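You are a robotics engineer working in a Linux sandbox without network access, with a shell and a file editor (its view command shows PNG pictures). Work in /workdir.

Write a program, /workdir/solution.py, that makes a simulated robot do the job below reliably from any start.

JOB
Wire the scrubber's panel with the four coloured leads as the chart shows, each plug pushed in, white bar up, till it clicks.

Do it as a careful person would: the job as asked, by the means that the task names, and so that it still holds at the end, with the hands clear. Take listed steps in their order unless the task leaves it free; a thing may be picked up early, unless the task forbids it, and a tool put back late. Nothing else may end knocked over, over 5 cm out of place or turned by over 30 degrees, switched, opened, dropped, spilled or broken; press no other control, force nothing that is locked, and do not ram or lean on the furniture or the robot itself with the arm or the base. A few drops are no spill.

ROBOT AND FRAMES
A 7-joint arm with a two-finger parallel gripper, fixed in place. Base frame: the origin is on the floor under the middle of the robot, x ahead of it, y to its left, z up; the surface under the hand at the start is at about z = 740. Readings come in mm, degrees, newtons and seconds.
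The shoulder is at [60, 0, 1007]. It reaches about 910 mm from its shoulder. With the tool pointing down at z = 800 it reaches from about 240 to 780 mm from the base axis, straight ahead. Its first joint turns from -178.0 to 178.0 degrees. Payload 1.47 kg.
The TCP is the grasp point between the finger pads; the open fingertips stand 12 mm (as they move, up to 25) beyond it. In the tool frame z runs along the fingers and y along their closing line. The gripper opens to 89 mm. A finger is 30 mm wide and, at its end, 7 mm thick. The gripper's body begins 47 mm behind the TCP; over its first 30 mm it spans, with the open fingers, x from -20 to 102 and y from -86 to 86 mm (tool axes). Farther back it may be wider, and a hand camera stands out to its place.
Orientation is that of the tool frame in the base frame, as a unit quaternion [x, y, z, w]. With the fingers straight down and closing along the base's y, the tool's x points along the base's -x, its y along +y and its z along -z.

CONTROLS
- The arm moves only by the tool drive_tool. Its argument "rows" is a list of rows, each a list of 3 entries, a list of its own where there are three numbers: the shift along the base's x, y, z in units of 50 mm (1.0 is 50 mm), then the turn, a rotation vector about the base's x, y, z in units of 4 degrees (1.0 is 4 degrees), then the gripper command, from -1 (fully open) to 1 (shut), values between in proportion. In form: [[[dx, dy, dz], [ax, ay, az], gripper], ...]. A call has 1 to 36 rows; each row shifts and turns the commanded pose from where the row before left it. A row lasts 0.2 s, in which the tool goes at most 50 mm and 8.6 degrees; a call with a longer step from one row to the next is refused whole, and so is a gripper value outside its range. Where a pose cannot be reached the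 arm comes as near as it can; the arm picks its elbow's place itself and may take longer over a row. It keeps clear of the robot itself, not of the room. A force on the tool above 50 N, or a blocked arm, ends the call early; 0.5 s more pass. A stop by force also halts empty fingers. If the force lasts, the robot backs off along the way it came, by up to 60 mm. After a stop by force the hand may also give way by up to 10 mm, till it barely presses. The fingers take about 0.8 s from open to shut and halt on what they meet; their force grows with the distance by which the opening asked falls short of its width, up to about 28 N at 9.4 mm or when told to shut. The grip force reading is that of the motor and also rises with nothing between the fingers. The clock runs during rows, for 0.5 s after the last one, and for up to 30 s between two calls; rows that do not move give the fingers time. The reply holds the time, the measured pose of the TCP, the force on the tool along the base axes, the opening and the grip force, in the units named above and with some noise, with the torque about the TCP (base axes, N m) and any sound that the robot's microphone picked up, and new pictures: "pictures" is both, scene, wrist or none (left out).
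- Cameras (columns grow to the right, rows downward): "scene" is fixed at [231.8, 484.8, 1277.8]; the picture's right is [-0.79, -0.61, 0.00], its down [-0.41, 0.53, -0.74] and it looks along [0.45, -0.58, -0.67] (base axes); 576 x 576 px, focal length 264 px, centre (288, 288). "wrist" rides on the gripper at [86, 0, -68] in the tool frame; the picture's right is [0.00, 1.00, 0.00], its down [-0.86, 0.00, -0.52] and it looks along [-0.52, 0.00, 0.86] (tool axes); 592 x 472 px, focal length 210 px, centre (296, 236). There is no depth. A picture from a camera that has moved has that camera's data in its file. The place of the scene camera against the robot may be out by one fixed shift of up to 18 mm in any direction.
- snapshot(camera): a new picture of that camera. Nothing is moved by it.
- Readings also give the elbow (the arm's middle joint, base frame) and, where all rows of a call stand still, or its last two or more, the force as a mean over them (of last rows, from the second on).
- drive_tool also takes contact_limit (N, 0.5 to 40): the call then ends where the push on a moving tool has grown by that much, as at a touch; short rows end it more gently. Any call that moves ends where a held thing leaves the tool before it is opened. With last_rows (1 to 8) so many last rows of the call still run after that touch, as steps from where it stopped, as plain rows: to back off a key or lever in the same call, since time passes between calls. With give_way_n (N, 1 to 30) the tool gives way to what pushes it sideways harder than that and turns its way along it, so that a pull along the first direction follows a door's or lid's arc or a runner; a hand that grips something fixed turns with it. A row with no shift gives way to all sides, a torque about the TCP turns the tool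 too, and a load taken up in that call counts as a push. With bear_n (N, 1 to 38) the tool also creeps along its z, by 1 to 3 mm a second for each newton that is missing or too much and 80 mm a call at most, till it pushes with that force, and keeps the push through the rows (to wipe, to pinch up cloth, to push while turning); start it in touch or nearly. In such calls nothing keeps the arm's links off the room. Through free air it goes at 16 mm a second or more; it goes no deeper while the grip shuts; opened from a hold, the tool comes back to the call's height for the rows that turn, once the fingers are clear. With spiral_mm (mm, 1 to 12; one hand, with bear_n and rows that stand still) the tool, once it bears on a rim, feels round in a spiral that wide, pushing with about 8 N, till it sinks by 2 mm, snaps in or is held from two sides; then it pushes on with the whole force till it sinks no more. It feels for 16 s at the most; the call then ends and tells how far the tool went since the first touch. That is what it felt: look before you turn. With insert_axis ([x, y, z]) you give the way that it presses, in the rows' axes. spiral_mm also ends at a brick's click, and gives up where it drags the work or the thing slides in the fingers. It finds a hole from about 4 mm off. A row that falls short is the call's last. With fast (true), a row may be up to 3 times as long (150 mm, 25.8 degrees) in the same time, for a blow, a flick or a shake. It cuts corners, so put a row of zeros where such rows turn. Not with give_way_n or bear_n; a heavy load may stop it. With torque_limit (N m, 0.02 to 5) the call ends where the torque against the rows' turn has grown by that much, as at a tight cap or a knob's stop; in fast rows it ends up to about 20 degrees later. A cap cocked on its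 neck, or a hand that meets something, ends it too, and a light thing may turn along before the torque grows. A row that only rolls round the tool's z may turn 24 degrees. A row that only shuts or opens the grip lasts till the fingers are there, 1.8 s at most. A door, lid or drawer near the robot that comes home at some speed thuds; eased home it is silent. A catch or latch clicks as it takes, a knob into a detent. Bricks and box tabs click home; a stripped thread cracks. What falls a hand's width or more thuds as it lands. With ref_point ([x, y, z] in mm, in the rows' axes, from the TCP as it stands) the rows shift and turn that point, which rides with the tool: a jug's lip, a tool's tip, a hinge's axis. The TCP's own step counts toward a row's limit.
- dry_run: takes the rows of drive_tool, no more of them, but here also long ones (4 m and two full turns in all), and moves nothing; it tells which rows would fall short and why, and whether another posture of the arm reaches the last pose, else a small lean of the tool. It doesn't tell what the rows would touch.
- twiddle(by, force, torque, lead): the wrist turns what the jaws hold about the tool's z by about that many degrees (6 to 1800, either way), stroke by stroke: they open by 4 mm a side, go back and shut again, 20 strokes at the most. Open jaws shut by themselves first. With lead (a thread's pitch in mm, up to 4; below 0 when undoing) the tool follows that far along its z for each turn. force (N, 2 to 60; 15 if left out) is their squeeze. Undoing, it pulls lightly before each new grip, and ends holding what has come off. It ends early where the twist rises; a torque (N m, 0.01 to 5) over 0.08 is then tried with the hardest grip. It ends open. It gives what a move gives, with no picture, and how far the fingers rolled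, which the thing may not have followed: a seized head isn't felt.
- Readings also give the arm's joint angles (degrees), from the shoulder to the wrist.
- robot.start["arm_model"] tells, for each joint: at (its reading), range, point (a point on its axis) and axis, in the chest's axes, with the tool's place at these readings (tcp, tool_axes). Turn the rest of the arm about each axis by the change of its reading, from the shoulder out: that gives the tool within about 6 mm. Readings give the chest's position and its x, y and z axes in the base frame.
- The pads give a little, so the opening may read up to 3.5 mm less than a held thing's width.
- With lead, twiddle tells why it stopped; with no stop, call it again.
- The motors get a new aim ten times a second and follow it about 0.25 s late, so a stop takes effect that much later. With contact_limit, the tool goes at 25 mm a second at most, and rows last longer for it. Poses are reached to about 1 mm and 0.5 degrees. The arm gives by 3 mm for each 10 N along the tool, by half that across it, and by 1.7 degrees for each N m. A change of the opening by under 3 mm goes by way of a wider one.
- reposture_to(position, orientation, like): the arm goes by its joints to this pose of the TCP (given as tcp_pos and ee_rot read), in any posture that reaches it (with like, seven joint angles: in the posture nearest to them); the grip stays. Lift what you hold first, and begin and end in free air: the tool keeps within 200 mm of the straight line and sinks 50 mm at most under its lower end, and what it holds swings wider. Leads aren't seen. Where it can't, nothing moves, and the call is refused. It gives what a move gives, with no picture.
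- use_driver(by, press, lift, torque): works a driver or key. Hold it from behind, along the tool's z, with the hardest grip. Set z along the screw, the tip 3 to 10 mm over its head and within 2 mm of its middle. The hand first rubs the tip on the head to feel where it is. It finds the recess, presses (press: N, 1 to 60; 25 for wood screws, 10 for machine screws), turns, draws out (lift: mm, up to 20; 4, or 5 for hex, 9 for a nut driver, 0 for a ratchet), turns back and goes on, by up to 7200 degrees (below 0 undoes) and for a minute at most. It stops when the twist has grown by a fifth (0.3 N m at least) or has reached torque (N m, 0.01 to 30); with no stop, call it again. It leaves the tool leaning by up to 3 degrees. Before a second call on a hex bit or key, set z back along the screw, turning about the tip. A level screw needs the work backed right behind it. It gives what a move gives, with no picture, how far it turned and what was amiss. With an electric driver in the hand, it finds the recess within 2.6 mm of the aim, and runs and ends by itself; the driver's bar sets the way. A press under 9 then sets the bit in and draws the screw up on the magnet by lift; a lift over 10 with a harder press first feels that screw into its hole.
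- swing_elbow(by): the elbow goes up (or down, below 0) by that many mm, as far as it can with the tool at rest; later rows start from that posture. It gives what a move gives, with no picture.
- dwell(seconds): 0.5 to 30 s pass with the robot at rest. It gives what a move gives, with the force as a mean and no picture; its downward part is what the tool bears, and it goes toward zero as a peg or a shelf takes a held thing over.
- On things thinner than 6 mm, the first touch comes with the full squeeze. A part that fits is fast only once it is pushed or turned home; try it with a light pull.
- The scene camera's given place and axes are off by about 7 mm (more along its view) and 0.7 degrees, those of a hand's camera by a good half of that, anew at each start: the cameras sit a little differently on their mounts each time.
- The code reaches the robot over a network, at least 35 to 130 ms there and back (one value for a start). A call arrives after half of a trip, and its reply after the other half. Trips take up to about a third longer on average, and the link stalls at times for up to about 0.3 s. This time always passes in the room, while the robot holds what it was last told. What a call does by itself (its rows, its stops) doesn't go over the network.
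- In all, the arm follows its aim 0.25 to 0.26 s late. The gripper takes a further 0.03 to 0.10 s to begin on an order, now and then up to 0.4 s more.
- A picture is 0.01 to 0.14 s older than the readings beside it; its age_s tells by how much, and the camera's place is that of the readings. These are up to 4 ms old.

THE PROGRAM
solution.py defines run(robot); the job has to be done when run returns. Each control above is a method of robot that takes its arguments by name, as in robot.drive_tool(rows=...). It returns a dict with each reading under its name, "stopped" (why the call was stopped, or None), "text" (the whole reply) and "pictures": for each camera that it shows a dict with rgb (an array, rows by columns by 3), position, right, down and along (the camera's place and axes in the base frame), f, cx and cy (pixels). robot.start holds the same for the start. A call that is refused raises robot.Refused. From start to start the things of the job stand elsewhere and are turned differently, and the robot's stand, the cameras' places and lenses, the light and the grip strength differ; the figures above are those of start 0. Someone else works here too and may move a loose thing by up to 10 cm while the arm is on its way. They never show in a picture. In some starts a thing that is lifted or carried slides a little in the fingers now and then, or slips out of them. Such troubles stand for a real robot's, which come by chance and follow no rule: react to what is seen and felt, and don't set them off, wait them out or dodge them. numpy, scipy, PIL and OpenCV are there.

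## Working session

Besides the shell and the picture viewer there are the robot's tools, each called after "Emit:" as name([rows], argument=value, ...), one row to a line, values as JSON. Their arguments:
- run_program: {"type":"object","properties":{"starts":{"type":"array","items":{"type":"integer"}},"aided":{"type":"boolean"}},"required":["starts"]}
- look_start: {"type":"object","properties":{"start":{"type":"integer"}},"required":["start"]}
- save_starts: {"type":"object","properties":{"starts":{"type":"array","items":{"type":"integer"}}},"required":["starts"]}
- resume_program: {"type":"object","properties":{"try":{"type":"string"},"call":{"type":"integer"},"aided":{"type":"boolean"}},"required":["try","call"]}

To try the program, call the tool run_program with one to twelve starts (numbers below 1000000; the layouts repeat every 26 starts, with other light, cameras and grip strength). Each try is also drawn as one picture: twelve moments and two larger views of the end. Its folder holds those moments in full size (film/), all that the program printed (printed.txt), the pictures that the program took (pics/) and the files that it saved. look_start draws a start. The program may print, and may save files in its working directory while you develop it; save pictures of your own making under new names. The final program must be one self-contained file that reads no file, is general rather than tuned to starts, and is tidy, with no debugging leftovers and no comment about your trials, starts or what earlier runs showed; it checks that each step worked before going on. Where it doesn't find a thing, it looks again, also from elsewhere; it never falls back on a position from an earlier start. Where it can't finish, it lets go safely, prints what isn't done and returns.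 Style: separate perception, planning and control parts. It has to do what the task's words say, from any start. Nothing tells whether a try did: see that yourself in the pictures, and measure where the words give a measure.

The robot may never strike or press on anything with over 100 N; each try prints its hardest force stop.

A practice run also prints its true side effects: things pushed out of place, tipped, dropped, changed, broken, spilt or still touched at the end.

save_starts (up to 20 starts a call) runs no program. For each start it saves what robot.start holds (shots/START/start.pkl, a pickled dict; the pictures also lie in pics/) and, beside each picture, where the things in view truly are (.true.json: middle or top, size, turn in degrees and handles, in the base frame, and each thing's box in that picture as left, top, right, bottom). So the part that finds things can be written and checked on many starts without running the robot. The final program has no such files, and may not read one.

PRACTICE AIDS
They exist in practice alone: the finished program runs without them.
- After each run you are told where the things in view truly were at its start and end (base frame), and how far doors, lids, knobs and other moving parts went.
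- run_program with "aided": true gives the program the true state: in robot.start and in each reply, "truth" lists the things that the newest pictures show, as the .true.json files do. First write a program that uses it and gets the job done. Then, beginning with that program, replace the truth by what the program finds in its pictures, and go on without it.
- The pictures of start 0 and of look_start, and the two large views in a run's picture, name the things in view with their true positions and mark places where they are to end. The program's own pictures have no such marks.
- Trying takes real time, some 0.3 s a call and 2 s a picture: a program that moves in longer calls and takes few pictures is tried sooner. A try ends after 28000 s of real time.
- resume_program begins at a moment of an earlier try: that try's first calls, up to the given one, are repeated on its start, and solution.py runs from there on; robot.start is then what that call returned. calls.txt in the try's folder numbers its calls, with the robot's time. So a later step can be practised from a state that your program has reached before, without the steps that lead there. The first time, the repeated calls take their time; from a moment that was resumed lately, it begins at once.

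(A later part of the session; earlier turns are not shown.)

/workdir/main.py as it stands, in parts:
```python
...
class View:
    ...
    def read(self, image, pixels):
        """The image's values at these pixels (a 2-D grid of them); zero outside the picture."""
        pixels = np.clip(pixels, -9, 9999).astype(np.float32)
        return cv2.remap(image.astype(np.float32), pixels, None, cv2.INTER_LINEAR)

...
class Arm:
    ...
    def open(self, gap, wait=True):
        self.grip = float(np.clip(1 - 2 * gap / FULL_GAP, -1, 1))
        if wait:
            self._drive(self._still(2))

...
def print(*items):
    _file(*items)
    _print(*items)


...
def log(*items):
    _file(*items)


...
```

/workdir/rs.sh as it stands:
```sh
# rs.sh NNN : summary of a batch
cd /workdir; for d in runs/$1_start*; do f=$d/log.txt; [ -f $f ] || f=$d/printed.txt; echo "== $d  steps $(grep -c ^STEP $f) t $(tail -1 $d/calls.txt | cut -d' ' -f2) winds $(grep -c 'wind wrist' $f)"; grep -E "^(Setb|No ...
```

View /workdir/v/a.png

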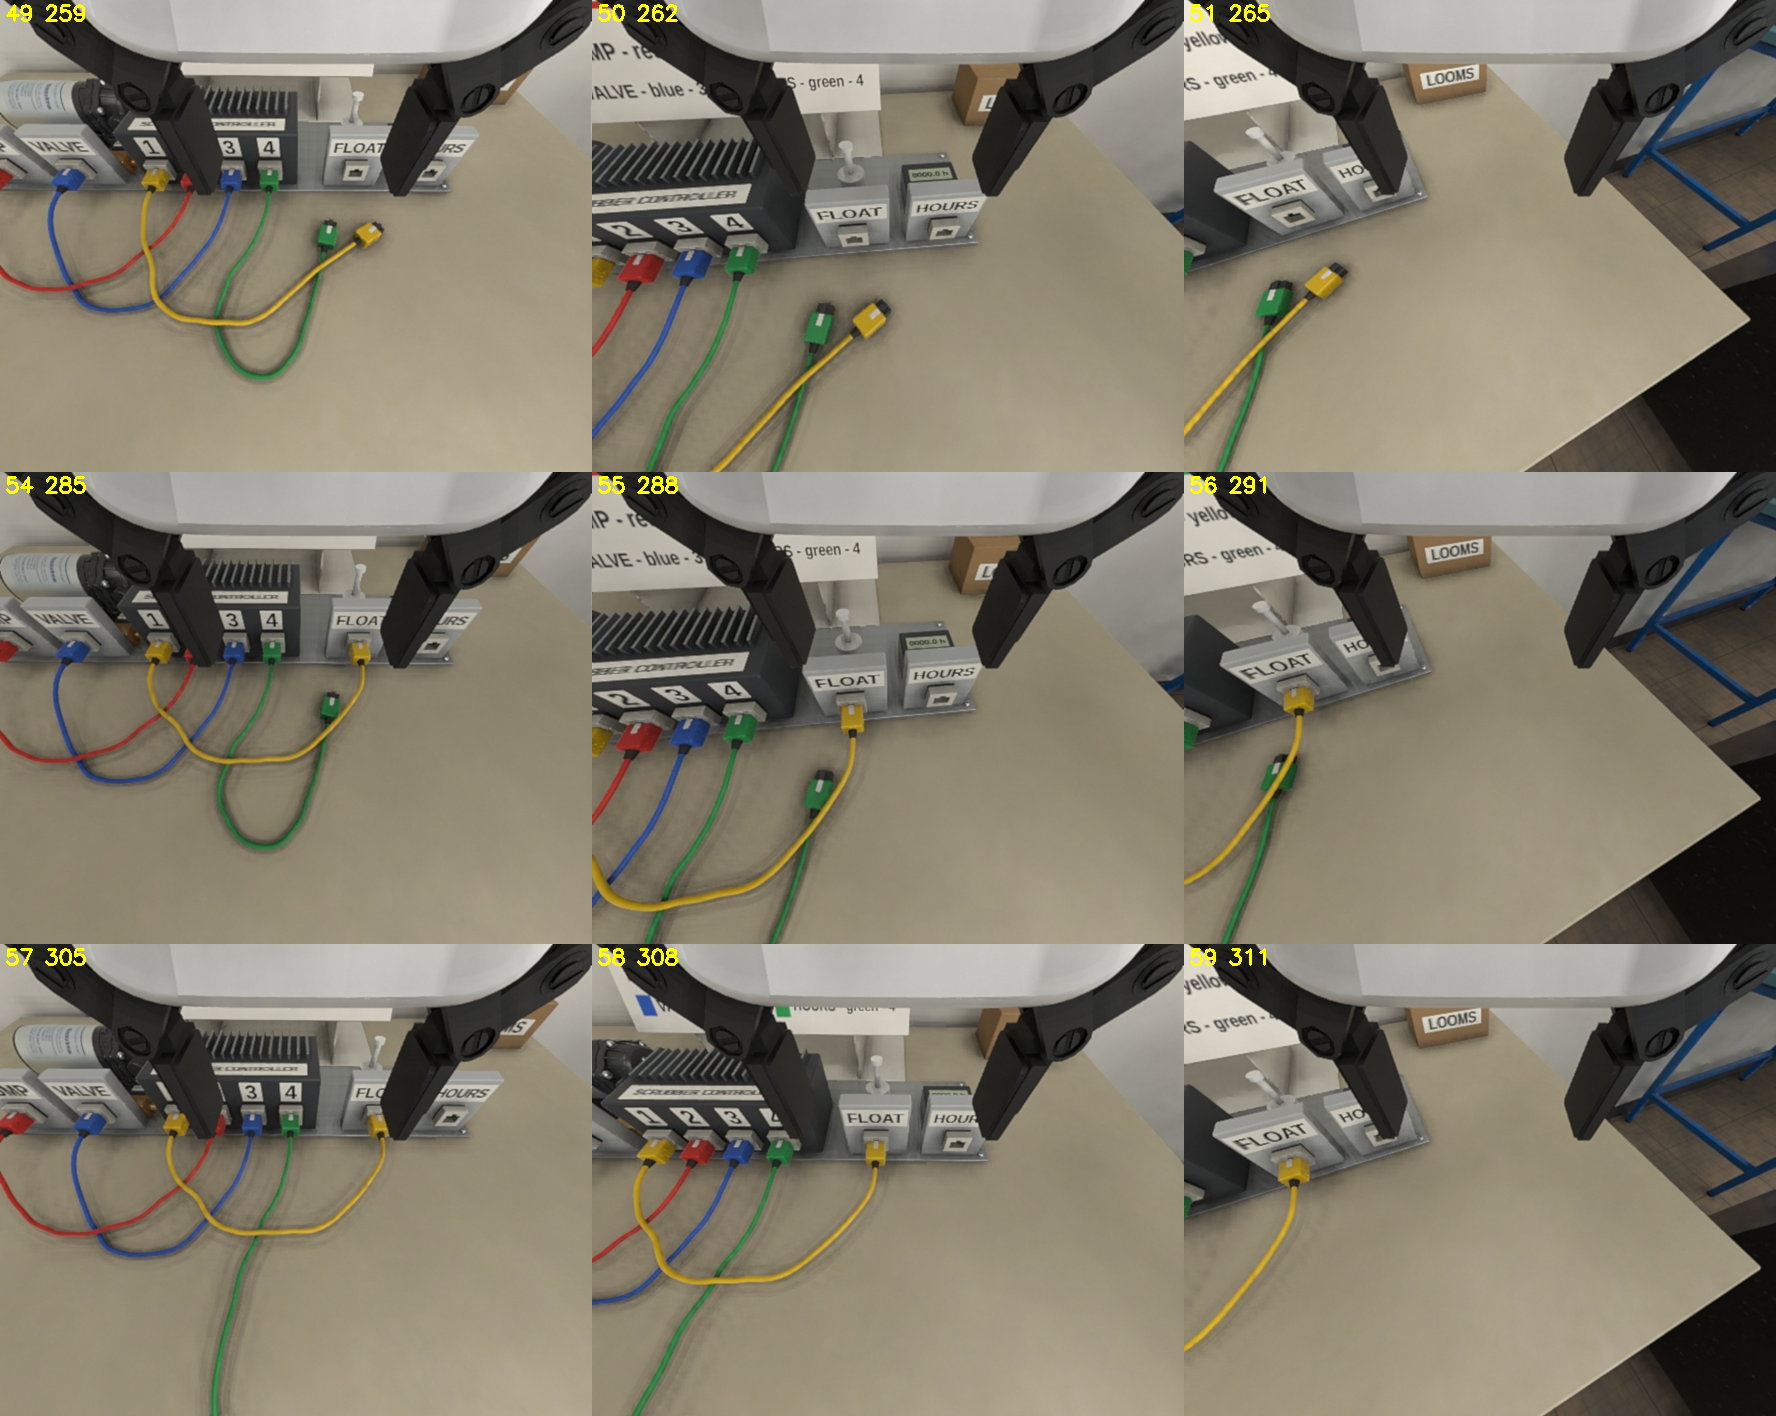

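```bash
cd /workdir && cat > drags.py <<'E'
import sys,re,glob,os
for d in sorted(glob.glob('runs/0*_start*')):
    if int(d[5:8])<int(sys.argv[1]): continue
    f=d+'/log.txt'; f=f if os.path.exists(f) else d+'/printed.txt'
    if not os.path.exists(f): continue
    L=open(f).read().split('\n')
    for i,l in enumerate(L):
        m=re.match(r'STEP (%s) (\w+)'%(sys.argv[2] if len(sys.argv)>2 else 'drag'),l)
        if m:
            col=m.group(2); j=max(k for k in range(i) if L[k].startswith('SURVEY'))
            print(d[5:],L[j][L[j].index('seated'):][:40]); 
            for k in range(j,i):
                if L[k].startswith('   plug '+col): print('   before',L[k][8:])
            print('  ',l[:150])
            k=i+1
            while k<len(L) and not L[k].startswith('SURVEY'):
                if L[k].startswith('Setb'): print('  ',L[k][:120])
                k+=1
            k+=1
            while k<len(L) and L[k].startswith('   plug'):
                if L[k].startswith('   plug '+col): print('   after ',L[k][8:])
                k+=1
E
python3 drags.py 9; python3 drags.py 9 lay
```

```text
009_start13 seated [0, 1, 5, 7] clicked [0, 1, 5, 7]
   before blue [-39.8 173.3   8.2] yaw 33.5 pitch 0.6 roll 2.0 match 0.72
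   STEP drag blue cable -> None side 1 gap 22.0 cost 5.0/17.1 hand [-127.  124.   25.] [19.  0.  0.] to [-227.   90.   26.] t 344.5
   after  blue [-158.1   87.4    8.2] yaw -38.0 pitch 0.9 roll 1.7 match 0.85
009_start13 seated [0, 1, 4, 5, 7] clicked [0, 1, 4,
   before yellow [ -36.6 -268.7    8.4] yaw 27.3 pitch 1.0 roll 0.4 match 0.83
   before yellow [   9.4 -361.7    8.5] yaw 27.9 pitch 0.8 roll 3.0 match 0.80
   STEP drag yellow cable -> None side 1 gap 22.0 cost 4.5/17.9 hand [-117. -307.   25.] [22.  0.  0.] to [-200. -243.   26.] t 472.0
   after  yellow [-116.5 -206.9    8.4] yaw 22.7 pitch 0.4 roll 0.5 match 0.85
   after  yellow [ -57.  -349.6    8.3] yaw 1.9 pitch 0.5 roll 1.0 match 0.83
009_start13 seated [0, 1, 2, 4, 5, 6, 7] clicked [0,
   before red [-51.3 -92.3  35.9] yaw -87.0 pitch 17.9 roll 40.5 match 0.58
   STEP drag red body -> None side 1 gap 36.0 cost 8.0/29.9 hand [ -50. -113.   53.] [93.  0.  0.] to [-117.  -79.   54.] t 722.0
   Setback with a red plug: the plug is no longer where it was
   after  red [-58.4 -90.6  46.2] yaw -86.5 pitch 8.0 roll 33.3 match 0.92
009_start13 seated [0, 1, 2, 4, 5, 6, 7] clicked [0,
   before red [-61.  -89.9  47.8] yaw -88.7 pitch 16.7 roll 75.4 match 0.68
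   STEP drag red body -> None side 1 gap 30.0 cost 5.5/26.1 hand [ -61. -100.   63.] [91.  0.  0.] to [-127.  -64.   64.] t 781.6
   Setback with a red plug: the plug is no longer where it was
   after  red [-58.8 -92.5  43.8] yaw 115.0 pitch 31.7 roll -34.0 match 0.60
009_start13 seated [0, 1, 2, 4, 5, 6, 7] clicked [0,
   before red [-58.8 -92.5  43.8] yaw 115.0 pitch 31.7 roll -34.0 match 0.60
   STEP drag red body -> None side 1 gap 31.0 cost 1.6/23.3 hand [-56. -97.  61.] [115.   0.   0.] to [ -37. -138.   62.] t 816.6
   Setback with a red plug: the plug is no longer where it was
   after  red [-56.5 -92.5  34.6] yaw -84.2 pitch 4.6 roll 35.4 match 0.64
009_start13 seated [0, 1, 2, 4, 5, 6, 7] clicked [0,
   before red [-56.5 -92.5  34.6] yaw -84.2 pitch 4.6 roll 35.4 match 0.64
   STEP drag red body -> None side 1 gap 36.0 cost 4.0/25.2 hand [ -55. -107.   52.] [96.  0.  0.] to [-151.  -64.   53.] t 846.1
   Setback with a red plug: the plug is no longer where it was
   after  red [-60.5 -87.9  46.4] yaw 91.6 pitch -10.6 roll 177.6 match 0.67
009_start13 seated [0, 1, 2, 4, 5, 6, 7] clicked [0,
   before red [-59.5 -90.8  45.2] yaw -85.7 pitch 15.4 roll 36.2 match 0.90
   STEP drag red body -> None side 1 gap 31.0 cost 1.0/21.1 hand [-59. -96.  63.] [94.  0.  0.] to [-67.   8.  64.] t 898.4
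   Setback with a red plug: the fingers did not close on the plug's body alone
   after  red [-59.4 -90.3  45.5] yaw -85.4 pitch 10.0 roll 34.3 match 0.91
009_start13 seated [0, 1, 2, 4, 5, 6, 7] clicked [0,
   before red [-60.6 -88.7  41.5] yaw 94.3 pitch -6.3 roll 124.6 match 0.70
   STEP drag red body -> None side 1 gap 30.0 cost 0.8/23.4 hand [-60. -98.  58.] [94. -8.  0.] to [ -57. -142.   59.] t 965.8
   Setback with a red plug: the arm was stopped: stopped in row 5: the force on the tool changed by as much as was asked; t
   after  red [-58.6 -99.9  36.6] yaw -83.6 pitch 2.2 roll 43.3 match 0.87
009_start13 seated [0, 1, 2, 4, 5, 6, 7] clicked [0,
   before red [-58.6 -99.9  36.6] yaw -83.6 pitch 2.2 roll 43.3 match 0.87
   STEP drag red body -> None side 1 gap 36.0 cost 1.8/24.6 hand [ -58. -105.   59.] [96.  0.  0.] to [-154.  -63.   60.] t 1006.8
   Setback with a red plug: the fingers did not close on the plug's body alone
   after  red [-59.4 -99.4  37.4] yaw -85.0 pitch 3.1 roll 40.5 match 0.88
009_start13 seated [0, 1, 2, 4, 5, 6, 7] clicked [0,
   before red [-59.4 -99.4  37.4] yaw -85.0 pitch 3.1 roll 40.5 match 0.88
   STEP drag red body -> None side 1 gap 36.0 cost 2.4/24.6 hand [ -62. -105.   58.] [95.  0. -8.] to [-157.  -61.   59.] t 1037.5
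   Setback with a red plug: the fingers did not close on the plug's body alone
   after  red [ -58.3 -100.1   35.8] yaw -86.3 pitch 1.6 roll -154.3 match 0.72
009_start13 seated [0, 1, 2, 4, 5, 6, 7] clicked [0,
   before red [ -58.3 -100.1   35.8] yaw -86.3 pitch 1.6 roll -154.3 match 0.72
   STEP drag red body -> None side 1 gap 36.0 cost 0.0/22.7 hand [ -58. -106.   53.] [94.  0.  0.] to [-152.  -59.   54.] t 1067.9
   Setback with a red plug: the fingers did not close on the plug's body alone
   after  red [ -58.6 -100.    36.3] yaw -86.4 pitch 1.7 roll -154.8 match 0.72
009_start13 seated [0, 1, 2, 4, 5, 6, 7] clicked [0,
   before red [ -58.6 -100.    36.3] yaw -86.4 pitch 1.7 roll -154.8 match 0.72
   STEP drag red body -> None side 1 gap 36.0 cost 1.5/23.6 hand [ -58. -110.   54.] [94.  0.  0.] to [-152.  -63.   55.] t 1097.2
   Setback with a red plug: the fingers did not close on the plug's body alone
   after  red [ -58.4 -100.1   36.1] yaw -86.3 pitch 2.1 roll -154.3 match 0.72
009_start13 seated [0, 1, 2, 4, 5, 6, 7] clicked [0,
   before red [ -58.4 -100.1   36.1] yaw -86.3 pitch 2.1 roll -154.3 match 0.72
   STEP drag red body -> None side 1 gap 36.0 cost 0.0/24.6 hand [ -58. -106.   54.] [94.  0.  0.] to [-100.  -43.   55.] t 1127.4
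   Setback with a red plug: the fingers did not close on the plug's body alone
   after  red [ -58.  -100.2   36.7] yaw -85.1 pitch 1.0 roll 35.1 match 0.87
009_start13 seated [0, 1, 2, 4, 5, 6, 7] clicked [0,
   before red [ -58.  -100.2   36.7] yaw -85.1 pitch 1.0 roll 35.1 match 0.87
   STEP drag red body -> None side 1 gap 36.0 cost 1.8/26.8 hand [ -57. -106.   59.] [95.  0.  0.] to [-153.  -61.   60.] t 1156.3
   Setback with a red plug: the fingers did not close on the plug's body alone
   after  red [ -58.  -100.3   35.2] yaw -86.1 pitch 0.4 roll -157.5 match 0.72
009_start13 seated [0, 1, 2, 4, 5, 6, 7] clicked [0,
   before red [ -58.  -100.3   35.2] yaw -86.1 pitch 0.4 roll -157.5 match 0.72
   STEP drag red body -> None side 1 gap 36.0 cost 2.4/26.9 hand [ -61. -106.   56.] [94.  0. -8.] to [-155.  -60.   57.] t 1186.3
   after  red [-132.3  -51.7    8.2] yaw -79.5 pitch -1.9 roll 3.4 match 0.86
009_start21 seated [0, 1, 3, 4, 5, 7] clicked [0, 1,
   before yellow [ -33.8 -300.2    8.1] yaw 38.6 pitch 0.9 roll 1.9 match 0.84
   before yellow [  28.8 -382.1    8.9] yaw 41.3 pitch 3.3 roll 1.6 match 0.77
   STEP drag yellow cable -> None side 1 gap 22.0 cost 7.9/19.6 hand [ -68. -323.   28.] [ 39.   0. -10.] to [-138. -295.   29.] t 1306.3
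   after  yellow [-111.7 -264.     8.5] yaw 55.2 pitch -0.6 roll 2.3 match 0.82
   after  yellow [  27.8 -381.4    9.4] yaw 34.2 pitch 4.5 roll 1.3 match 0.75
009_start21 seated [0, 1, 3, 4, 5, 7] clicked [0, 1,
   before yellow [-111.7 -264.     8.5] yaw 55.2 pitch -0.6 roll 2.3 match 0.82
   before yellow [  27.8 -381.4    9.4] yaw 34.2 pitch 4.5 roll 1.3 match 0.75
   STEP drag yellow cable -> None side 1 gap 22.0 cost 6.2/19.1 hand [-150. -317.   25.] [50.  0.  0.] to [-253. -299.   26.] t 1351.8
   after  yellow [ -48.8 -376.5    8.5] yaw 19.1 pitch 0.8 roll 1.4 match 0.85
   after  yellow [-213.9 -245.2    8.9] yaw 61.6 pitch -1.0 roll 0.5 match 0.83
009_start24 seated [0, 2, 3, 5, 6, 7] clicked [0, 2,
   before blue [-172.   293.7    8. ] yaw 25.1 pitch -0.2 roll 0.9 match 0.53
   STEP drag blue cable -> None side 1 gap 22.0 cost 4.3/17.5 hand [-220.  272.   25.] [20.  0.  0.] to [-262.  256.   26.] t 535.4
   after  blue [-209.5  290.2   12.3] yaw 30.9 pitch -2.4 roll 8.3 match 0.90
   after  blue [-152.6  272.6    8.2] yaw 50.3 pitch -0.1 roll 1.8 match 0.86
009_start4 seated [0, 1, 2, 4, 6, 7] clicked [0, 1,
   before red [-53.8  64.8   8.3] yaw 46.2 pitch 0.5 roll 1.7 match 0.85
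   STEP drag red cable -> None side -1 gap 22.0 cost 8.4/33.9 hand [-141.   75.   30.] [-59.   0.   0.] to [-233.  125.   32.] t 459.1
   Setback with a red plug: the arm was stopped: stopped in row 4: the force on the tool changed by as much as was asked; t
   after  red [-104.6   96.3    8.1] yaw -3.6 pitch -1.5 roll 4.3 match 0.87
009_start4 seated [0, 1, 2, 3, 6, 7] clicked [0, 1,
   before green [-119.8    5.1    8.8] yaw 37.0 pitch -0.4 roll 1.0 match 0.87
   STEP drag green cable -> None side 1 gap 22.0 cost 5.0/16.6 hand [-186.  -66.   28.] [77.  0.  0.] to [-210. -168.   28.] t 545.8
   after  green [-167.5  -75.3    9.1] yaw 31.7 pitch -1.5 roll 1.8 match 0.87
009_start4 seated [0, 1, 2, 3, 4, 6, 7] clicked [0,
   before green [-165.7  -78.6    8. ] yaw 17.9 pitch -1.2 roll 3.1 match 0.88
   STEP drag green cable -> None side 1 gap 22.0 cost 2.5/14.2 hand [-205.  -91.   25.] [18.  0.  0.] to [-248. -105.   26.] t 719.3
   after  green [-221.5  -74.1    8.2] yaw 43.6 pitch -1.2 roll 2.0 match 0.87
013_start24 seated [] clicked []
   before red [-68.6  48.4   8.1] yaw -16.3 pitch 0.5 roll 2.8 match 0.87
   before red [-38.  147.7   8.5] yaw -16.5 pitch 0.6 roll 1.0 match 0.86
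   STEP drag red body -> None side -1 gap 36.0 cost 2.4/2.4 hand [-75.  47.  30.] [-16.   0.   8.] to [-75.  47.  30.] t 59.8
   after  red [-37.9 148.1   7.9] yaw -16.7 pitch 0.5 roll 1.6 match 0.89
   after  red [-68.   47.6   8. ] yaw -15.9 pitch 0.4 roll -0.4 match 0.88
013_start24 seated [] clicked []
   before red [-37.9 148.1   7.9] yaw -16.7 pitch 0.5 roll 1.6 match 0.89
   before red [-68.   47.6   8. ] yaw -15.9 pitch 0.4 roll -0.4 match 0.88
   STEP drag red body -> None side -1 gap 36.0 cost 4.5/4.5 hand [-72.  55.  32.] [-16.   0. -15.] to [-72.  55.  32.] t 120.5
   after  red [-37.7 148.    7.9] yaw -16.6 pitch 0.2 roll 2.1 match 0.89
   after  red [-69.2  48.9   8.3] yaw -15.9 pitch 0.3 roll -0.4 match 0.88
014_start1 seated [1, 3, 4, 5, 7] clicked [1, 3, 4,
   before red [-96.8 149.6   8.6] yaw 26.8 pitch 0.4 roll 2.4 match 0.85
   STEP drag red cable -> None side 1 gap 22.0 cost 6.0/18.5 hand [-206.   90.   25.] [32.  0.  0.] to [-295.   35.   26.] t 359.5
   Setback with a red plug: the arm was stopped: stopped in row 8: the force on the tool changed by as much as was asked; t
   after  red [-188.1  104.4    8.4] yaw 57.9 pitch -0.2 roll 3.6 match 0.84
014_start1 seated [1, 3, 4, 5, 7] clicked [1, 3, 4,
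   before red [-188.1  104.4    8.4] yaw 57.9 pitch -0.2 roll 3.6 match 0.84
   STEP drag red cable -> None side 1 gap 22.0 cost 2.5/14.9 hand [-210.   70.   25.] [58.  0.  0.] to [-234.   32.   26.] t 408.6
   after  red [-211.3   81.1    8.5] yaw 72.3 pitch -0.8 roll 3.6 match 0.88
014_start1 seated [0, 1, 3, 4, 5, 6, 7] clicked [0,
   before yellow [-78.7 -61.7  11.8] yaw 17.4 pitch -13.5 roll 4.7 match 0.86
   STEP drag yellow cable -> None side 1 gap 14.0 cost 5.7/16.7 hand [-117.  -74.   36.] [17.  0.  0.] to [-190.  -57.   34.] t 706.2
   Setback with a yellow plug: the fingers did not close on the plug's cable alone
   after  yellow [-74.6 -69.2  12.8] yaw 13.0 pitch -13.6 roll 6.4 match 0.83
014_start1 seated [0, 1, 3, 4, 5, 6, 7] clicked [0,
   before yellow [-74.6 -69.2  12.8] yaw 13.0 pitch -13.6 roll 6.4 match 0.83
   STEP drag yellow cable -> None side 1 gap 14.0 cost 9.7/22.0 hand [-124.  -84.   44.] [43.  0.  0.] to [-229.  -80.   34.] t 733.1
   after  yellow [-197.6  -21.3    8.9] yaw 64.6 pitch -2.2 roll 3.0 match 0.82
014_start11 seated [0, 1, 2, 4, 5, 7] clicked [0, 1,
   before red [-34.5  67.7   8.2] yaw -25.7 pitch -2.7 roll 3.8 match 0.84
   STEP drag red cable -> None side 1 gap 14.0 cost 12.0/22.0 hand [-136.  117.   34.] [-21.   0.   0.] to [-234.  154.   34.] t 443.3
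   Setback with a red plug: the fingers did not close on the plug's cable alone
   after  red [-34.5  68.2   8. ] yaw -26.0 pitch -1.4 roll 3.6 match 0.83
014_start11 seated [0, 1, 2, 4, 5, 7] clicked [0, 1,
   before red [-34.5  68.2   8. ] yaw -26.0 pitch -1.4 roll 3.6 match 0.83
   STEP drag red cable -> None side 1 gap 22.0 cost 4.5/18.8 hand [-114.  109.   25.] [-26.   0.   0.] to [-218.  101.   26.] t 474.6
   Setback with a red plug: the arm was stopped: stopped in row 5: the force on the tool changed by as much as was asked; t
   after  red [-163.4   95.8   12.5] yaw -64.1 pitch -8.0 roll 0.8 match 0.87
014_start12 seated [0, 1, 3, 4, 5] clicked [0, 1, 3,
   before yellow [-148.3 -203.     9.1] yaw 16.0 pitch 0.5 roll 9.3 match 0.81
   before yellow [-139.2 -293.8    8.3] yaw 16.1 pitch 0.5 roll 0.8 match 0.81
   STEP drag yellow cable -> None side 1 gap 22.0 cost 3.0/16.2 hand [-200. -216.   25.] [11.  0.  0.] to [-273. -231.   26.] t 552.1
   after  yellow [-220.9 -217.4    8.1] yaw 14.4 pitch -1.0 roll 4.0 match 0.85
   after  yellow [-143.3 -294.2    8.1] yaw 17.2 pitch 0.6 roll -0.4 match 0.82
014_start12 seated [0, 1, 2, 3, 4, 5, 7] clicked [0,
   before yellow [-185.9 -187.2    8.9] yaw -81.9 pitch -3.8 roll 4.2 match 0.83
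   STEP drag yellow cable -> None side -1 gap 22.0 cost 4.0/16.1 hand [-195. -123.   26.] [-82.   0.   0.] to [-241.  -64.   27.] t 760.9
   after  yellow [-229.3 -125.7   15.9] yaw -80.8 pitch 1.3 roll 10.4 match 0.85
014_start14 seated [2, 5, 6, 7] clicked [2, 5, 6, 7]
   before blue [ 19.3 391.1   8. ] yaw -21.0 pitch -0.8 roll 2.8 match 0.88
   before blue [-20.  305.9   8.4] yaw -14.8 pitch 1.1 roll 3.8 match 0.82
   STEP drag blue body -> None side -1 gap 36.0 cost 0.0/14.0 hand [-25. 307.  26.] [-15.   0.   0.] to [-69. 319.  28.] t 949.0
   after  blue [ 19.3 391.1   8. ] yaw -21.0 pitch -0.8 roll 2.8 match 0.89
   after  blue [-61.9 315.3   7.8] yaw -19.5 pitch -0.2 roll 3.6 match 0.88
014_start3 seated [0, 2, 3, 5, 6, 7] clicked [0, 2,
   before blue [-305.7  684.3   42.2] yaw -92.8 pitch -4.6 roll 95.7 match 0.58
   before blue [-67.5 218.6  13.5] yaw 147.3 pitch -2.9 roll 167.4 match 0.52
   STEP drag blue body -> None side -1 gap 31.0 cost 4.6/34.7 hand [-74. 218.  31.] [-33.   0.  13.] to [-54. 178.  32.] t 1261.8
   Setback with a blue plug: something is under the fingers
   after  blue [-269.6  631.5   39.2] yaw -47.9 pitch -11.9 roll -115.7 match 0.53
   after  blue [-79.4 230.7  10.2] yaw 62.5 pitch -4.8 roll -2.7 match 0.50
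014_start3 seated [0, 2, 3, 5, 6, 7] clicked [0, 2,
   before blue [-269.6  631.5   39.2] yaw -47.9 pitch -11.9 roll -115.7 match 0.53
   before blue [-79.4 230.7  10.2] yaw 62.5 pitch -4.8 roll -2.7 match 0.50
   STEP drag blue cable -> None side 1 gap 22.0 cost 5.5/27.3 hand [-109.  173.   29.] [62.  0.  0.] to [-69. 110.  30.] t 1322.5
   after  blue [-273.1  604.2   84.3] yaw -47.9 pitch 22.0 roll 83.7 match 0.64
   after  blue [-298.4  651.5   10.2] yaw -75.5 pitch -18.2 roll -155.9 match 0.62
014_start3 seated [0, 2, 3, 5, 6, 7] clicked [0, 2,
   before blue [-273.1  604.2   84.3] yaw -47.9 pitch 22.0 roll 83.7 match 0.64
   before blue [-298.4  651.5   10.2] yaw -75.5 pitch -18.2 roll -155.9 match 0.62
   STEP drag blue body -> None side 1 gap 30.0 cost 0.0/21.7 hand [-275.  609.  103.] [135.  22.   7.] to [-348.  594.   40.] t 1389.5
   Setback with a blue plug: the plug is no longer where it was
   after  blue [-34.  158.6   9. ] yaw 150.9 pitch -3.6 roll 174.1 match 0.51
014_start3 seated [0, 2, 3, 5, 6, 7] clicked [0, 2,
< truncated lines 181-246 >
...210.2    8.8] yaw -24.6 pitch 0.0 roll 0.0 match 0.80
   STEP drag yellow cable -> None side 1 gap 22.0 cost 3.8/17.8 hand [-137. -188.   25.] [-30.   0.   0.] to [-242. -189.   26.] t 395.9
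   after  yellow [-142.  -300.     8.8] yaw -3.8 pitch 0.0 roll 0.0 match 0.84
   after  yellow [-175.2 -196.3    8.8] yaw -4.8 pitch 0.0 roll 0.0 match 0.82
016_start18 seated [0, 1, 2, 3, 4, 5, 6] home []
   before green [ -82.2 -183.8    8.4] yaw -30.0 pitch 0.0 roll 0.0 match 0.88
   STEP drag green cable -> None side 1 gap 22.0 cost 5.0/22.9 hand [-170. -134.   25.] [-30.   0.   0.] to [-261. -186.   26.] t 533.4
   after  green [-256.4 -233.5    8.7] yaw -85.7 pitch 0.0 roll 0.0 match 0.85
016_start19 seated [0, 1, 2, 3, 4, 5, 7] home []
   before yellow [-188.3 -195.     8.5] yaw -85.0 pitch 0.0 roll 0.0 match 0.82
   STEP drag yellow cable -> None side -1 gap 22.0 cost 2.7/20.9 hand [-192. -154.   25.] [-85.   0.   0.] to [-198.  -79.   26.] t 543.8
   after  yellow [-189.9 -119.3    8.6] yaw -75.2 pitch 0.0 roll 0.0 match 0.84
016_start20 seated [0, 1, 2, 3, 4, 5, 7] home []
   before yellow [ -92.7 -192.     8.1] yaw -61.0 pitch 0.0 roll 0.0 match 0.87
   STEP drag yellow body -> None side -1 gap 36.0 cost 0.0/15.3 hand [ -95. -187.   26.] [-61.   0.   0.] to [ -57. -123.   28.] t 508.7
   after  yellow [ -56.1 -126.     8.4] yaw -39.7 pitch 0.0 roll 0.0 match 0.89
016_start22 seated [0, 1, 2, 3, 4, 5, 6] home []
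   before green [ -80.1 -150.7    8.2] yaw -12.9 pitch 0.0 roll 0.0 match 0.89
   STEP drag green cable -> None side -1 gap 22.0 cost 5.0/22.6 hand [-177. -124.   25.] [-18.   0.   0.] to [-277.  -92.   26.] t 531.9
016_start25 seated [0, 1, 2, 3, 7] home []
   before green [-93.3  60.7  21.8] yaw 72.1 pitch -2.4 roll -37.1 match 0.87
   STEP drag green cable -> None side 1 gap 22.0 cost 3.0/14.2 hand [-108.   10.   40.] [82.  0.  0.] to [-124.  -63.   34.] t 378.0
   after  green [-108.7  -13.4    8.8] yaw 74.7 pitch 0.0 roll 0.0 match 0.87
016_start25 seated [0, 1, 2, 3, 5, 7] home []
   before blue [-40.   89.4   7.9] yaw -1.1 pitch 0.0 roll 0.0 match 0.85
   STEP drag blue cable -> None side 1 gap 14.0 cost 15.1/22.8 hand [-81.  87.  27.] [-1.  0. 10.] to [-117.  153.   28.] t 473.2
   Setback with a blue plug: something is under the fingers
   after  blue [-39.9  89.7   8. ] yaw -0.9 pitch 0.0 roll 0.0 match 0.83
016_start25 seated [0, 1, 2, 3, 5, 6, 7] home []
   before blue [-40.3  90.1   8. ] yaw -0.7 pitch 0.0 roll 0.0 match 0.83
   STEP drag blue cable -> None side 1 gap 22.0 cost 3.5/18.4 hand [-93.  91.  25.] [-6.  0.  0.] to [-124.  160.   26.] t 642.2
   after  blue [-62.2 141.8   8. ] yaw -1.4 pitch 0.0 roll 0.0 match 0.88
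016_start29 seated [0, 2, 3, 4, 7] home []
   before green [-95.4 -28.5   8.5] yaw 60.7 pitch 0.0 roll 0.0 match 0.79
   STEP drag green cable -> None side 1 gap 22.0 cost 3.0/15.6 hand [-122.  -74.   25.] [56.  0.  0.] to [-147. -112.   26.] t 432.0
   after  green [-116.3  -69.     8.9] yaw 57.2 pitch 0.0 roll 0.0 match 0.86
016_start40 seated [1, 2, 3, 4, 6, 7] home []
   before red [-12.4 110.    9.1] yaw -16.5 pitch 0.0 roll 0.0 match 0.75
   STEP drag red cable -> None side 1 gap 22.0 cost 2.5/16.4 hand [-52. 121.  25.] [-12.   0.   0.] to [-96. 130.  26.] t 621.3
   after  red [-44.7 124.    8.8] yaw -6.6 pitch 0.0 roll 0.0 match 0.88
016_start40 seated [0, 1, 2, 3, 4, 6, 7] home []
   before green [-144.2   46.2    9.9] yaw 100.2 pitch 0.0 roll 0.0 match 0.88
   STEP drag green cable -> None side 1 gap 22.0 cost 12.2/22.9 hand [-169. -107.   25.] [75.  0.  0.] to [-222. -161.   26.] t 718.9
   Setback with a green plug: the fingers did not close squarely on the plug's cable alone
   after  green [-142.6   44.9   10.1] yaw 99.5 pitch 0.0 roll 0.0 match 0.88
016_start40 seated [0, 1, 2, 3, 4, 6, 7] home []
   before green [-76.9 -63.3  30.8] yaw -3.0 pitch 13.1 roll -6.5 match 0.95
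   STEP drag green body -> None side -1 gap 36.0 cost 3.3/16.3 hand [-73. -61.  51.] [178.  13.   7.] to [-97. -99.  38.] t 805.5
   Setback with a green plug: the arm was stopped: stopped in row 3: the force on the tool changed by as much as was asked;
   after  green [-79.  -61.6  32.4] yaw -0.6 pitch 13.7 roll -13.2 match 0.95
016_start40 seated [0, 1, 2, 3, 4, 6, 7] home []
   before green [-79.  -61.6  32.4] yaw -0.6 pitch 13.7 roll -13.2 match 0.95
   STEP drag green cable -> None side 1 gap 22.0 cost 5.5/19.3 hand [-182.  -93.   25.] [39.  0.  0.] to [-263. -160.   26.] t 845.4
   after  green [-198.4 -148.7    8.6] yaw 66.7 pitch 0.0 roll 0.0 match 0.85
009_start21 seated [0, 1, 2, 3, 4, 5, 7] clicked [0,
   before yellow [-119.  -187.7    7.9] yaw -61.0 pitch -1.8 roll 2.9 match 0.88
   STEP lay yellow body -> None side 1 gap 31.0 cost 8.3/16.0 hand [-112. -201.   26.] [119.   0.   0.] to [ -60. -170.   29.] t 1456.0
   after  yellow [ -71.3 -159.5    8.2] yaw -44.8 pitch -1.7 roll 1.7 match 0.87
009_start4 seated [0, 1, 4, 6, 7] clicked [0, 1, 4,
   before yellow [-109.5  -96.8    8.7] yaw 35.6 pitch -0.8 roll 1.9 match 0.85
   STEP lay yellow body -> None side -1 gap 36.0 cost 3.4/12.8 hand [-101.  -91.   26.] [-144.    0.    0.] to [-60. 105.  27.] t 341.9
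   Setback with a yellow plug: the arm was stopped: stopped in row 12: the force on the tool changed by as much as was aske
   after  yellow [-107.7  -95.5    8.5] yaw 36.1 pitch 0.3 roll 1.8 match 0.86
014_start1 seated [0, 1, 3, 4, 5, 7] clicked [0, 1,
   before yellow [ -44.1 -264.7    8.5] yaw -2.1 pitch 0.9 roll 2.5 match 0.83
   before yellow [ -50.4 -368.2    8.8] yaw -1.4 pitch 1.8 roll 3.1 match 0.82
   STEP lay yellow body -> None side 1 gap 27.0 cost 11.7/18.1 hand [ -53. -258.   33.] [ -0.  -8. -15.] to [-138.  -45.   35.] t 604.5
   after  yellow [-92.3 -49.8  11.1] yaw 26.5 pitch -11.0 roll 2.0 match 0.88
   after  yellow [ -31.4 -365.4    8.1] yaw -33.9 pitch 2.1 roll 4.9 match 0.80
014_start10 seated [0, 1, 2, 3, 4, 5, 7] clicked [0,
   before yellow [-152.6 -185.5    8.4] yaw -74.8 pitch -2.4 roll 2.8 match 0.87
   STEP lay yellow body -> None side 1 gap 31.0 cost 9.2/16.1 hand [-144. -194.   31.] [105.   0.  15.] to [ -94. -196.   34.] t 480.4
   after  yellow [-100.6 -185.6    7.9] yaw -58.1 pitch -1.1 roll 0.6 match 0.86
014_start11 seated [0, 2, 3, 4, 5, 7] clicked [0, 2,
   before yellow [-183.3 -183.5   10. ] yaw -82.2 pitch 1.6 roll 1.0 match 0.83
   STEP lay yellow body -> None side -1 gap 36.0 cost 1.8/11.8 hand [-184. -178.   32.] [-82.   0.   0.] to [ -75. -189.   32.] t 807.6
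   after  yellow [ -56.3 -163.2   10. ] yaw -34.2 pitch -7.3 roll 2.1 match 0.83
014_start12 seated [0, 1, 3, 4, 5, 7] clicked [0, 1,
   before yellow [-133.3 -316.4   10.7] yaw 21.2 pitch -0.4 roll 0.7 match 0.86
   before yellow [-153.1 -206.3    8.6] yaw 21.0 pitch -0.7 roll 2.8 match 0.86
   STEP lay yellow body -> None side -1 gap 36.0 cost 1.5/12.2 hand [-144. -203.   26.] [-159.    0.    0.] to [-120.  -45.   28.] t 486.8
   Setback with a yellow plug: the arm was stopped: stopped in row 13: the force on the tool changed by as much as was aske
   after  yellow [-148.3 -203.     9.1] yaw 16.0 pitch 0.5 roll 9.3 match 0.81
   after  yellow [-139.2 -293.8    8.3] yaw 16.1 pitch 0.5 roll 0.8 match 0.81
014_start12 seated [0, 1, 2, 3, 4, 5, 7] clicked [0,
   before yellow [-229.3 -125.7   15.9] yaw -80.8 pitch 1.3 roll 10.4 match 0.85
   STEP lay yellow body -> None side -1 gap 36.0 cost 0.0/11.1 hand [-233. -121.   33.] [-81.  -0.  10.] to [-135. -159.   27.] t 806.9
   after  yellow [-117.7 -157.4    9.5] yaw -50.7 pitch -5.9 roll 0.3 match 0.84
014_start14 seated [2, 5, 6, 7] clicked [2, 5, 6, 7]
   before blue [ 19.3 391.1   8. ] yaw -21.0 pitch -0.8 roll 2.8 match 0.88
   before blue [-20.  303.    8.1] yaw -16.4 pitch 1.0 roll 3.5 match 0.81
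   STEP lay blue body -> None side -1 gap 36.0 cost 0.0/12.3 hand [-25. 305.  26.] [-16.   0.   0.] to [-135.   94.   28.] t 797.7
   Setback with a blue plug: the arm was stopped: stopped in row 2: the force on the tool changed by as much as was asked; 
   after  blue [ 19.3 391.1   8. ] yaw -21.0 pitch -0.8 roll 2.8 match 0.87
   after  blue [-19.6 303.8   8.6] yaw -15.6 pitch 1.7 roll 5.1 match 0.81
014_start2 seated [1, 2, 3, 4, 6, 7] clicked [1, 2,
   before red [-117.4  133.7    8.6] yaw 58.2 pitch 0.1 roll 2.9 match 0.83
   STEP lay red body -> None side 1 gap 31.0 cost 7.0/20.8 hand [-124.  122.   28.] [58. -8.  0.] to [-83. 257.  29.] t 550.4
   after  red [-72.7 263.    7.9] yaw 49.5 pitch 1.1 roll -0.5 match 0.85
014_start2 seated [1, 2, 3, 4, 6, 7] clicked [1, 2,
   before red [-72.7 263.    7.9] yaw 49.5 pitch 1.1 roll -0.5 match 0.85
   STEP lay red body -> None side 1 gap 36.0 cost 0.0/18.8 hand [-76. 259.  26.] [49.  0.  0.] to [-75. 289.  28.] t 603.4
   after  red [-61.5 287.4   8.9] yaw 55.1 pitch 2.4 roll 7.2 match 0.84
014_start2 seated [1, 2, 3, 4, 5, 6, 7] clicked [1,
   before red [-62.4 275.9   9. ] yaw 51.4 pitch 0.7 roll 1.6 match 0.89
   STEP lay red body -> None side 1 gap 36.0 cost 0.0/10.7 hand [-66. 272.  26.] [51.  0.  0.] to [-75. 289.  27.] t 696.2
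   after  red [-66.6 278.7   8.6] yaw 51.3 pitch 0.9 roll 2.0 match 0.88
014_start2 seated [1, 2, 3, 4, 5, 6, 7] clicked [1,
   before red [-66.6 278.7   8.6] yaw 51.3 pitch 0.9 roll 2.0 match 0.88
   STEP lay red body -> None side 1 gap 36.0 cost 0.0/10.7 hand [-70. 274.  26.] [51.  0.  0.] to [-75. 289.  27.] t 732.9
   after  red [-61.8 273.8   8.8] yaw 48.5 pitch 1.1 roll 1.5 match 0.88
014_start2 seated [1, 2, 3, 4, 5, 6, 7] clicked [1,
   before red [-61.8 273.8   8.8] yaw 48.5 pitch 1.1 roll 1.5 match 0.88
   STEP lay red body -> None side 1 gap 36.0 cost 0.0/10.7 hand [-65. 270.  26.] [49.  0.  0.] to [-75. 289.  27.] t 767.8
   after  red [-69.4 278.6   8.8] yaw 49.7 pitch 0.6 roll 2.3 match 0.87
014_start2 seated [1, 2, 3, 4, 5, 6, 7] clicked [1,
   before red [-69.4 278.6   8.8] yaw 49.7 pitch 0.6 roll 2.3 match 0.87
   STEP lay red body -> None side 1 gap 36.0 cost 0.0/10.7 hand [-73. 274.  26.] [50.  0.  0.] to [-75. 289.  27.] t 803.9
   after  red [-52.2 261.5   8.8] yaw 42.7 pitch 0.9 roll 1.2 match 0.88
014_start5 seated [0, 1, 2, 3, 4, 5, 6] clicked [0,
   before green [ -52.2 -160.6    8. ] yaw -6.2 pitch 0.4 roll 2.8 match 0.91
   STEP lay green body -> None side 1 gap 31.0 cost 12.6/18.8 hand [ -52. -154.   33.] [ -4.  -8. -15.] to [ -70. -290.   36.] t 610.0
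   after  green [ -58.3 -298.9    9.3] yaw -55.4 pitch -7.1 roll 1.5 match 0.91
014_start5 seated [0, 1, 2, 3, 4, 5, 6] clicked [0,
   before green [ -58.3 -298.9    9.3] yaw -55.4 pitch -7.1 roll 1.5 match 0.91
   STEP lay green body -> None side -1 gap 36.0 cost 0.8/12.0 hand [ -62. -294.   27.] [-55.  -1.  -0.] to [ -77. -286.   26.] t 651.3
   after  green [ -61.9 -292.2    9. ] yaw -55.5 pitch -6.7 roll 0.8 match 0.91
014_start5 seated [0, 1, 2, 3, 4, 5, 6] clicked [0,
   before green [ -61.9 -292.2    9. ] yaw -55.5 pitch -6.7 roll 0.8 match 0.91
   STEP lay green body -> None side -1 gap 36.0 cost 0.8/12.1 hand [ -65. -287.   27.] [-56.  -1.   0.] to [ -77. -316.   27.] t 699.0
   after  green [ -17.1 -292.8    9.9] yaw -43.0 pitch -7.2 roll 2.5 match 0.83
014_start6 seated [0, 1, 2, 3, 4, 5, 7] clicked [0,
   before yellow [-266.  -155.8   10.5] yaw -101.6 pitch 1.5 roll 7.2 match 0.83
   STEP lay yellow body -> None side -1 gap 36.0 cost 0.0/12.3 hand [-267. -150.   29.] [-102.    0.    7.] to [-195. -129.   29.] t 595.6
   after  yellow [-167.8 -137.9    8.2] yaw -67.3 pitch -0.8 roll 5.4 match 0.83
014_start6 seated [0, 1, 2, 3, 4, 5, 7] clicked [0,
   before yellow [-167.8 -137.9    8.2] yaw -67.3 pitch -0.8 roll 5.4 match 0.83
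   STEP lay yellow body -> None side -1 gap 36.0 cost 2.4/13.0 hand [-173. -126.   30.] [-67. -20.   0.] to [ -83. -157.   31.] t 634.5
   after  yellow [ -70.  -159.8    9.3] yaw -30.1 pitch -7.3 roll 2.4 match 0.88
014_start8 seated [0, 1, 2, 3, 5, 7] clicked [0, 1,
   before yellow [-144.9 -182.6    8.8] yaw -69.6 pitch 0.3 roll 3.2 match 0.83
   STEP lay yellow body -> None side 1 gap 31.0 cost 3.8/13.4 hand [-141. -192.   26.] [110.   0.   0.] to [ -61. -165.   27.] t 634.6
   after  yellow [ -69.3 -156.7    8.1] yaw -43.1 pitch -0.1 roll 9.8 match 0.85
016_start15 seated [0, 1, 2, 3, 4, 5, 7] home []
   before yellow [-143.3 -205.9    8.5] yaw -71.9 pitch 0.0 roll 0.0 match 0.82
   STEP lay yellow body -> None side -1 gap 36.0 cost 3.0/18.5 hand [-142. -200.   30.] [-72.   0.  -8.] to [ -75. -189.   31.] t 558.7
   after  yellow [ -36.8 -149.3    8.5] yaw -32.0 pitch 0.0 roll 0.0 match 0.85
016_start17 seated [0, 1, 2, 3, 4, 5, 7] home []
   before yellow [-136.1 -191.7    8.2] yaw -71.3 pitch 0.0 roll 0.0 match 0.84
   STEP lay yellow body -> None side 1 gap 36.0 cost 0.0/11.7 hand [-134. -197.   26.] [109.   0.   0.] to [ -65. -133.   28.] t 569.8
   after  yellow [ -72.4 -129.7    8.3] yaw -36.8 pitch 0.0 roll 0.0 match 0.89
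016_start19 seated [0, 1, 2, 3, 4, 5, 7] home []
   before yellow [-189.9 -119.3    8.6] yaw -75.2 pitch 0.0 roll 0.0 match 0.84
   STEP lay yellow body -> None side -1 gap 36.0 cost 0.0/16.4 hand [-191. -114.   26.] [-75.   0.   0.] to [ -75. -189.   27.] t 586.3
   after  yellow [ -55.9 -170.9    9.3] yaw -38.2 pitch -7.3 roll 1.8 match 0.87
016_start25 seated [0, 1, 2, 3, 5, 7] home [2]
   before yellow [-197.  -170.3    8.7] yaw -87.3 pitch 0.0 roll 0.0 match 0.82
   STEP lay yellow body -> None side -1 gap 36.0 cost 1.3/25.1 hand [-197. -165.   26.] [-87.   0.   0.] to [ -75. -189.   27.] t 531.7
   after  yellow [ -51.8 -151.6    9.4] yaw -28.4 pitch 0.0 roll 0.0 match 0.82
016_start29 seated [0, 1, 2, 3, 4, 5, 7] home []
   before yellow [-109.  -182.7    8.3] yaw -59.5 pitch 0.0 roll 0.0 match 0.86
   STEP lay yellow body -> None side 1 gap 36.0 cost 0.0/16.4 hand [-106. -187.   26.] [120.   0.   0.] to [ -66. -194.   28.] t 579.6
   after  yellow [ -71.4 -182.     8. ] yaw -52.2 pitch 0.0 roll 0.0 match 0.87
016_start29 seated [0, 1, 2, 3, 4, 5, 7] home []
   before yellow [ -71.4 -182.     8. ] yaw -52.2 pitch 0.0 roll 0.0 match 0.87
   STEP lay yellow body -> None side -1 gap 36.0 cost 0.0/16.7 hand [ -75. -178.   26.] [-52.   0.   0.] to [ -75. -189.   28.] t 625.1
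   after  yellow [ -51.4 -155.1    8.1] yaw -41.8 pitch 0.0 roll 0.0 match 0.88
016_start40 seated [1, 2, 3, 4, 7] home []
   before yellow [-152.4 -232.9    8.3] yaw -78.4 pitch 0.0 roll 0.0 match 0.82
   STEP lay yellow body -> None side -1 gap 36.0 cost 0.1/12.9 hand [-153. -227.   26.] [-78.   0.   0.] to [ -75. -159.   28.] t 501.8
   after  yellow [ -61.  -166.3    8.7] yaw -31.4 pitch 0.0 roll 0.0 match 0.86
016_start40 seated [0, 1, 2, 3, 4, 6, 7] home []
   before green [-142.6   44.9   10.1] yaw 99.5 pitch 0.0 roll 0.0 match 0.88
   STEP lay green body -> None side -1 gap 27.0 cost 9.4/26.4 hand [-144.   55.   32.] [-81.   0.   0.] to [-60. -75.  32.] t 749.8
   after  green [-76.9 -63.3  30.8] yaw -3.0 pitch 13.1 roll -6.5 match 0.95
```

```bash
cd /workdir && sh rs.sh 016 150 | grep -v "STEP press" | grep -v "not home"
```

```text
== runs/016_start15  steps 17 t 816.5 winds 10
STEP lay yellow body -> None side -1 gap 36.0 cost 3.0/18.5 hand [-142. -200.   30.] [-72.   0.  -8.] to [ -75. -189.   31.] t 558.7
== runs/016_start16  steps 38 t 1485.2 winds 34
Setback with a red plug: out of reach
No picture from there: out of reach
No picture from there: out of reach
Not done: the plug in socket PUMP was not felt to be home.
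Not done: the plug in socket VALVE was not felt to be home.
Not done: the plug in socket 3 was not felt to be home.
Not done: the plug in socket 4 was not felt to be home.
Not done: the plug in socket HOURS was not felt to be home.
== runs/016_start17  steps 19 t 865.0 winds 11
STEP lay yellow body -> None side 1 gap 36.0 cost 0.0/11.7 hand [-134. -197.   26.] [109.   0.   0.] to [ -65. -133.   28.] t 569.8
== runs/016_start18  steps 22 t 838.2 winds 1
STEP drag yellow cable -> None side 1 gap 22.0 cost 3.8/17.8 hand [-137. -188.   25.] [-30.   0.   0.] to [-242. -189.   26.] t 395.9
STEP drag green cable -> None side 1 gap 22.0 cost 5.0/22.9 hand [-170. -134.   25.] [-30.   0.   0.] to [-261. -186.   26.] t 533.4
== runs/016_start19  steps 19 t 843.7 winds 7
STEP drag yellow cable -> None side -1 gap 22.0 cost 2.7/20.9 hand [-192. -154.   25.] [-85.   0.   0.] to [-198.  -79.   26.] t 543.8
STEP lay yellow body -> None side -1 gap 36.0 cost 0.0/16.4 hand [-191. -114.   26.] [-75.   0.   0.] to [ -75. -189.   27.] t 586.3
== runs/016_start20  steps 26 t 1107.7 winds 14
STEP drag yellow body -> None side -1 gap 36.0 cost 0.0/15.3 hand [ -95. -187.   26.] [-61.   0.   0.] to [ -57. -123.   28.] t 508.7
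Not done: the plug in socket 1 was not felt to be home.
Not done: the plug in socket 4 was not felt to be home.
== runs/016_start22  steps 8 t 708.4 winds 8
STEP drag green cable -> None side -1 gap 22.0 cost 5.0/22.6 hand [-177. -124.   25.] [-18.   0.   0.] to [-277.  -92.   26.] t 531.9
Not done: the plug in socket PUMP was not felt to be home.
Not done: the plug in socket VALVE was not felt to be home.
Not done: the plug in socket 1 was not felt to be home.
Not done: the plug in socket 2 was not felt to be home.
Not done: the plug in socket 3 was not felt to be home.
Not done: the plug in socket 4 was not felt to be home.
Not done: the plug in socket FLOAT was not felt to be home.
Not done: there is no plug in socket HOURS.
== runs/016_start23  steps 25 t 1106.6 winds 14
Not done: the plug in socket FLOAT was not felt to be home.
Not done: the plug in socket HOURS was not felt to be home.
== runs/016_start25  steps 33 t 1314.4 winds 17
STEP drag green cable -> None side 1 gap 22.0 cost 3.0/14.2 hand [-108.   10.   40.] [82.  0.  0.] to [-124.  -63.   34.] t 378.0
STEP drag blue cable -> None side 1 gap 14.0 cost 15.1/22.8 hand [-81.  87.  27.] [-1.  0. 10.] to [-117.  153.   28.] t 473.2
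Setback with a blue plug: something is under the fingers
STEP lay yellow body -> None side -1 gap 36.0 cost 1.3/25.1 hand [-197. -165.   26.] [-87.   0.   0.] to [ -75. -189.   27.] t 531.7
STEP drag blue cable -> None side 1 gap 22.0 cost 3.5/18.4 hand [-93.  91.  25.] [-6.  0.  0.] to [-124.  160.   26.] t 642.2
Not done: the plug in socket VALVE was not felt to be home.
Not done: the plug in socket 3 was not felt to be home.
== runs/016_start29  steps 19 t 859.0 winds 5
STEP drag green cable -> None side 1 gap 22.0 cost 3.0/15.6 hand [-122.  -74.   25.] [56.  0.  0.] to [-147. -112.   26.] t 432.0
STEP lay yellow body -> None side 1 gap 36.0 cost 0.0/16.4 hand [-106. -187.   26.] [120.   0.   0.] to [ -66. -194.   28.] t 579.6
STEP lay yellow body -> None side -1 gap 36.0 cost 0.0/16.7 hand [ -75. -178.   26.] [-52.   0.   0.] to [ -75. -189.   28.] t 625.1
== runs/016_start33  steps 21 t 1034.0 winds 16
No picture from there: out of reach
No picture from there: out of reach
Not done: the plug in socket FLOAT was not felt to be home.
== runs/016_start40  steps 26 t 1184.6 winds 12
Setback with a blue plug: the arm was stopped: stopped in row 6: the held thing left the tool; the commanded pose is now the measured one
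STEP lay yellow body -> None side -1 gap 36.0 cost 0.1/12.9 hand [-153. -227.   26.] [-78.   0.   0.] to [ -75. -159.   28.] t 501.8
STEP drag red cable -> None side 1 gap 22.0 cost 2.5/16.4 hand [-52. 121.  25.] [-12.   0.   0.] to [-96. 130.  26.] t 621.3
STEP drag green cable -> None side 1 gap 22.0 cost 12.2/22.9 hand [-169. -107.   25.] [75.  0.  0.] to [-222. -161.   26.] t 718.9
Setback with a green plug: the fingers did not close squarely on the plug's cable alone
STEP lay green body -> None side -1 gap 27.0 cost 9.4/26.4 hand [-144.   55.   32.] [-81.   0.   0.] to [-60. -75.  32.] t 749.8
STEP drag green body -> None side -1 gap 36.0 cost 3.3/16.3 hand [-73. -61.  51.] [178.  13.   7.] to [-97. -99.  38.] t 805.5
Setback with a green plug: the arm was stopped: stopped in row 3: the force on the tool changed by as much as was asked; the commanded pose now lies o
STEP drag green cable -> None side 1 gap 22.0 cost 5.5/19.3 hand [-182.  -93.   25.] [39.  0.  0.] to [-263. -160.   26.] t 845.4
```

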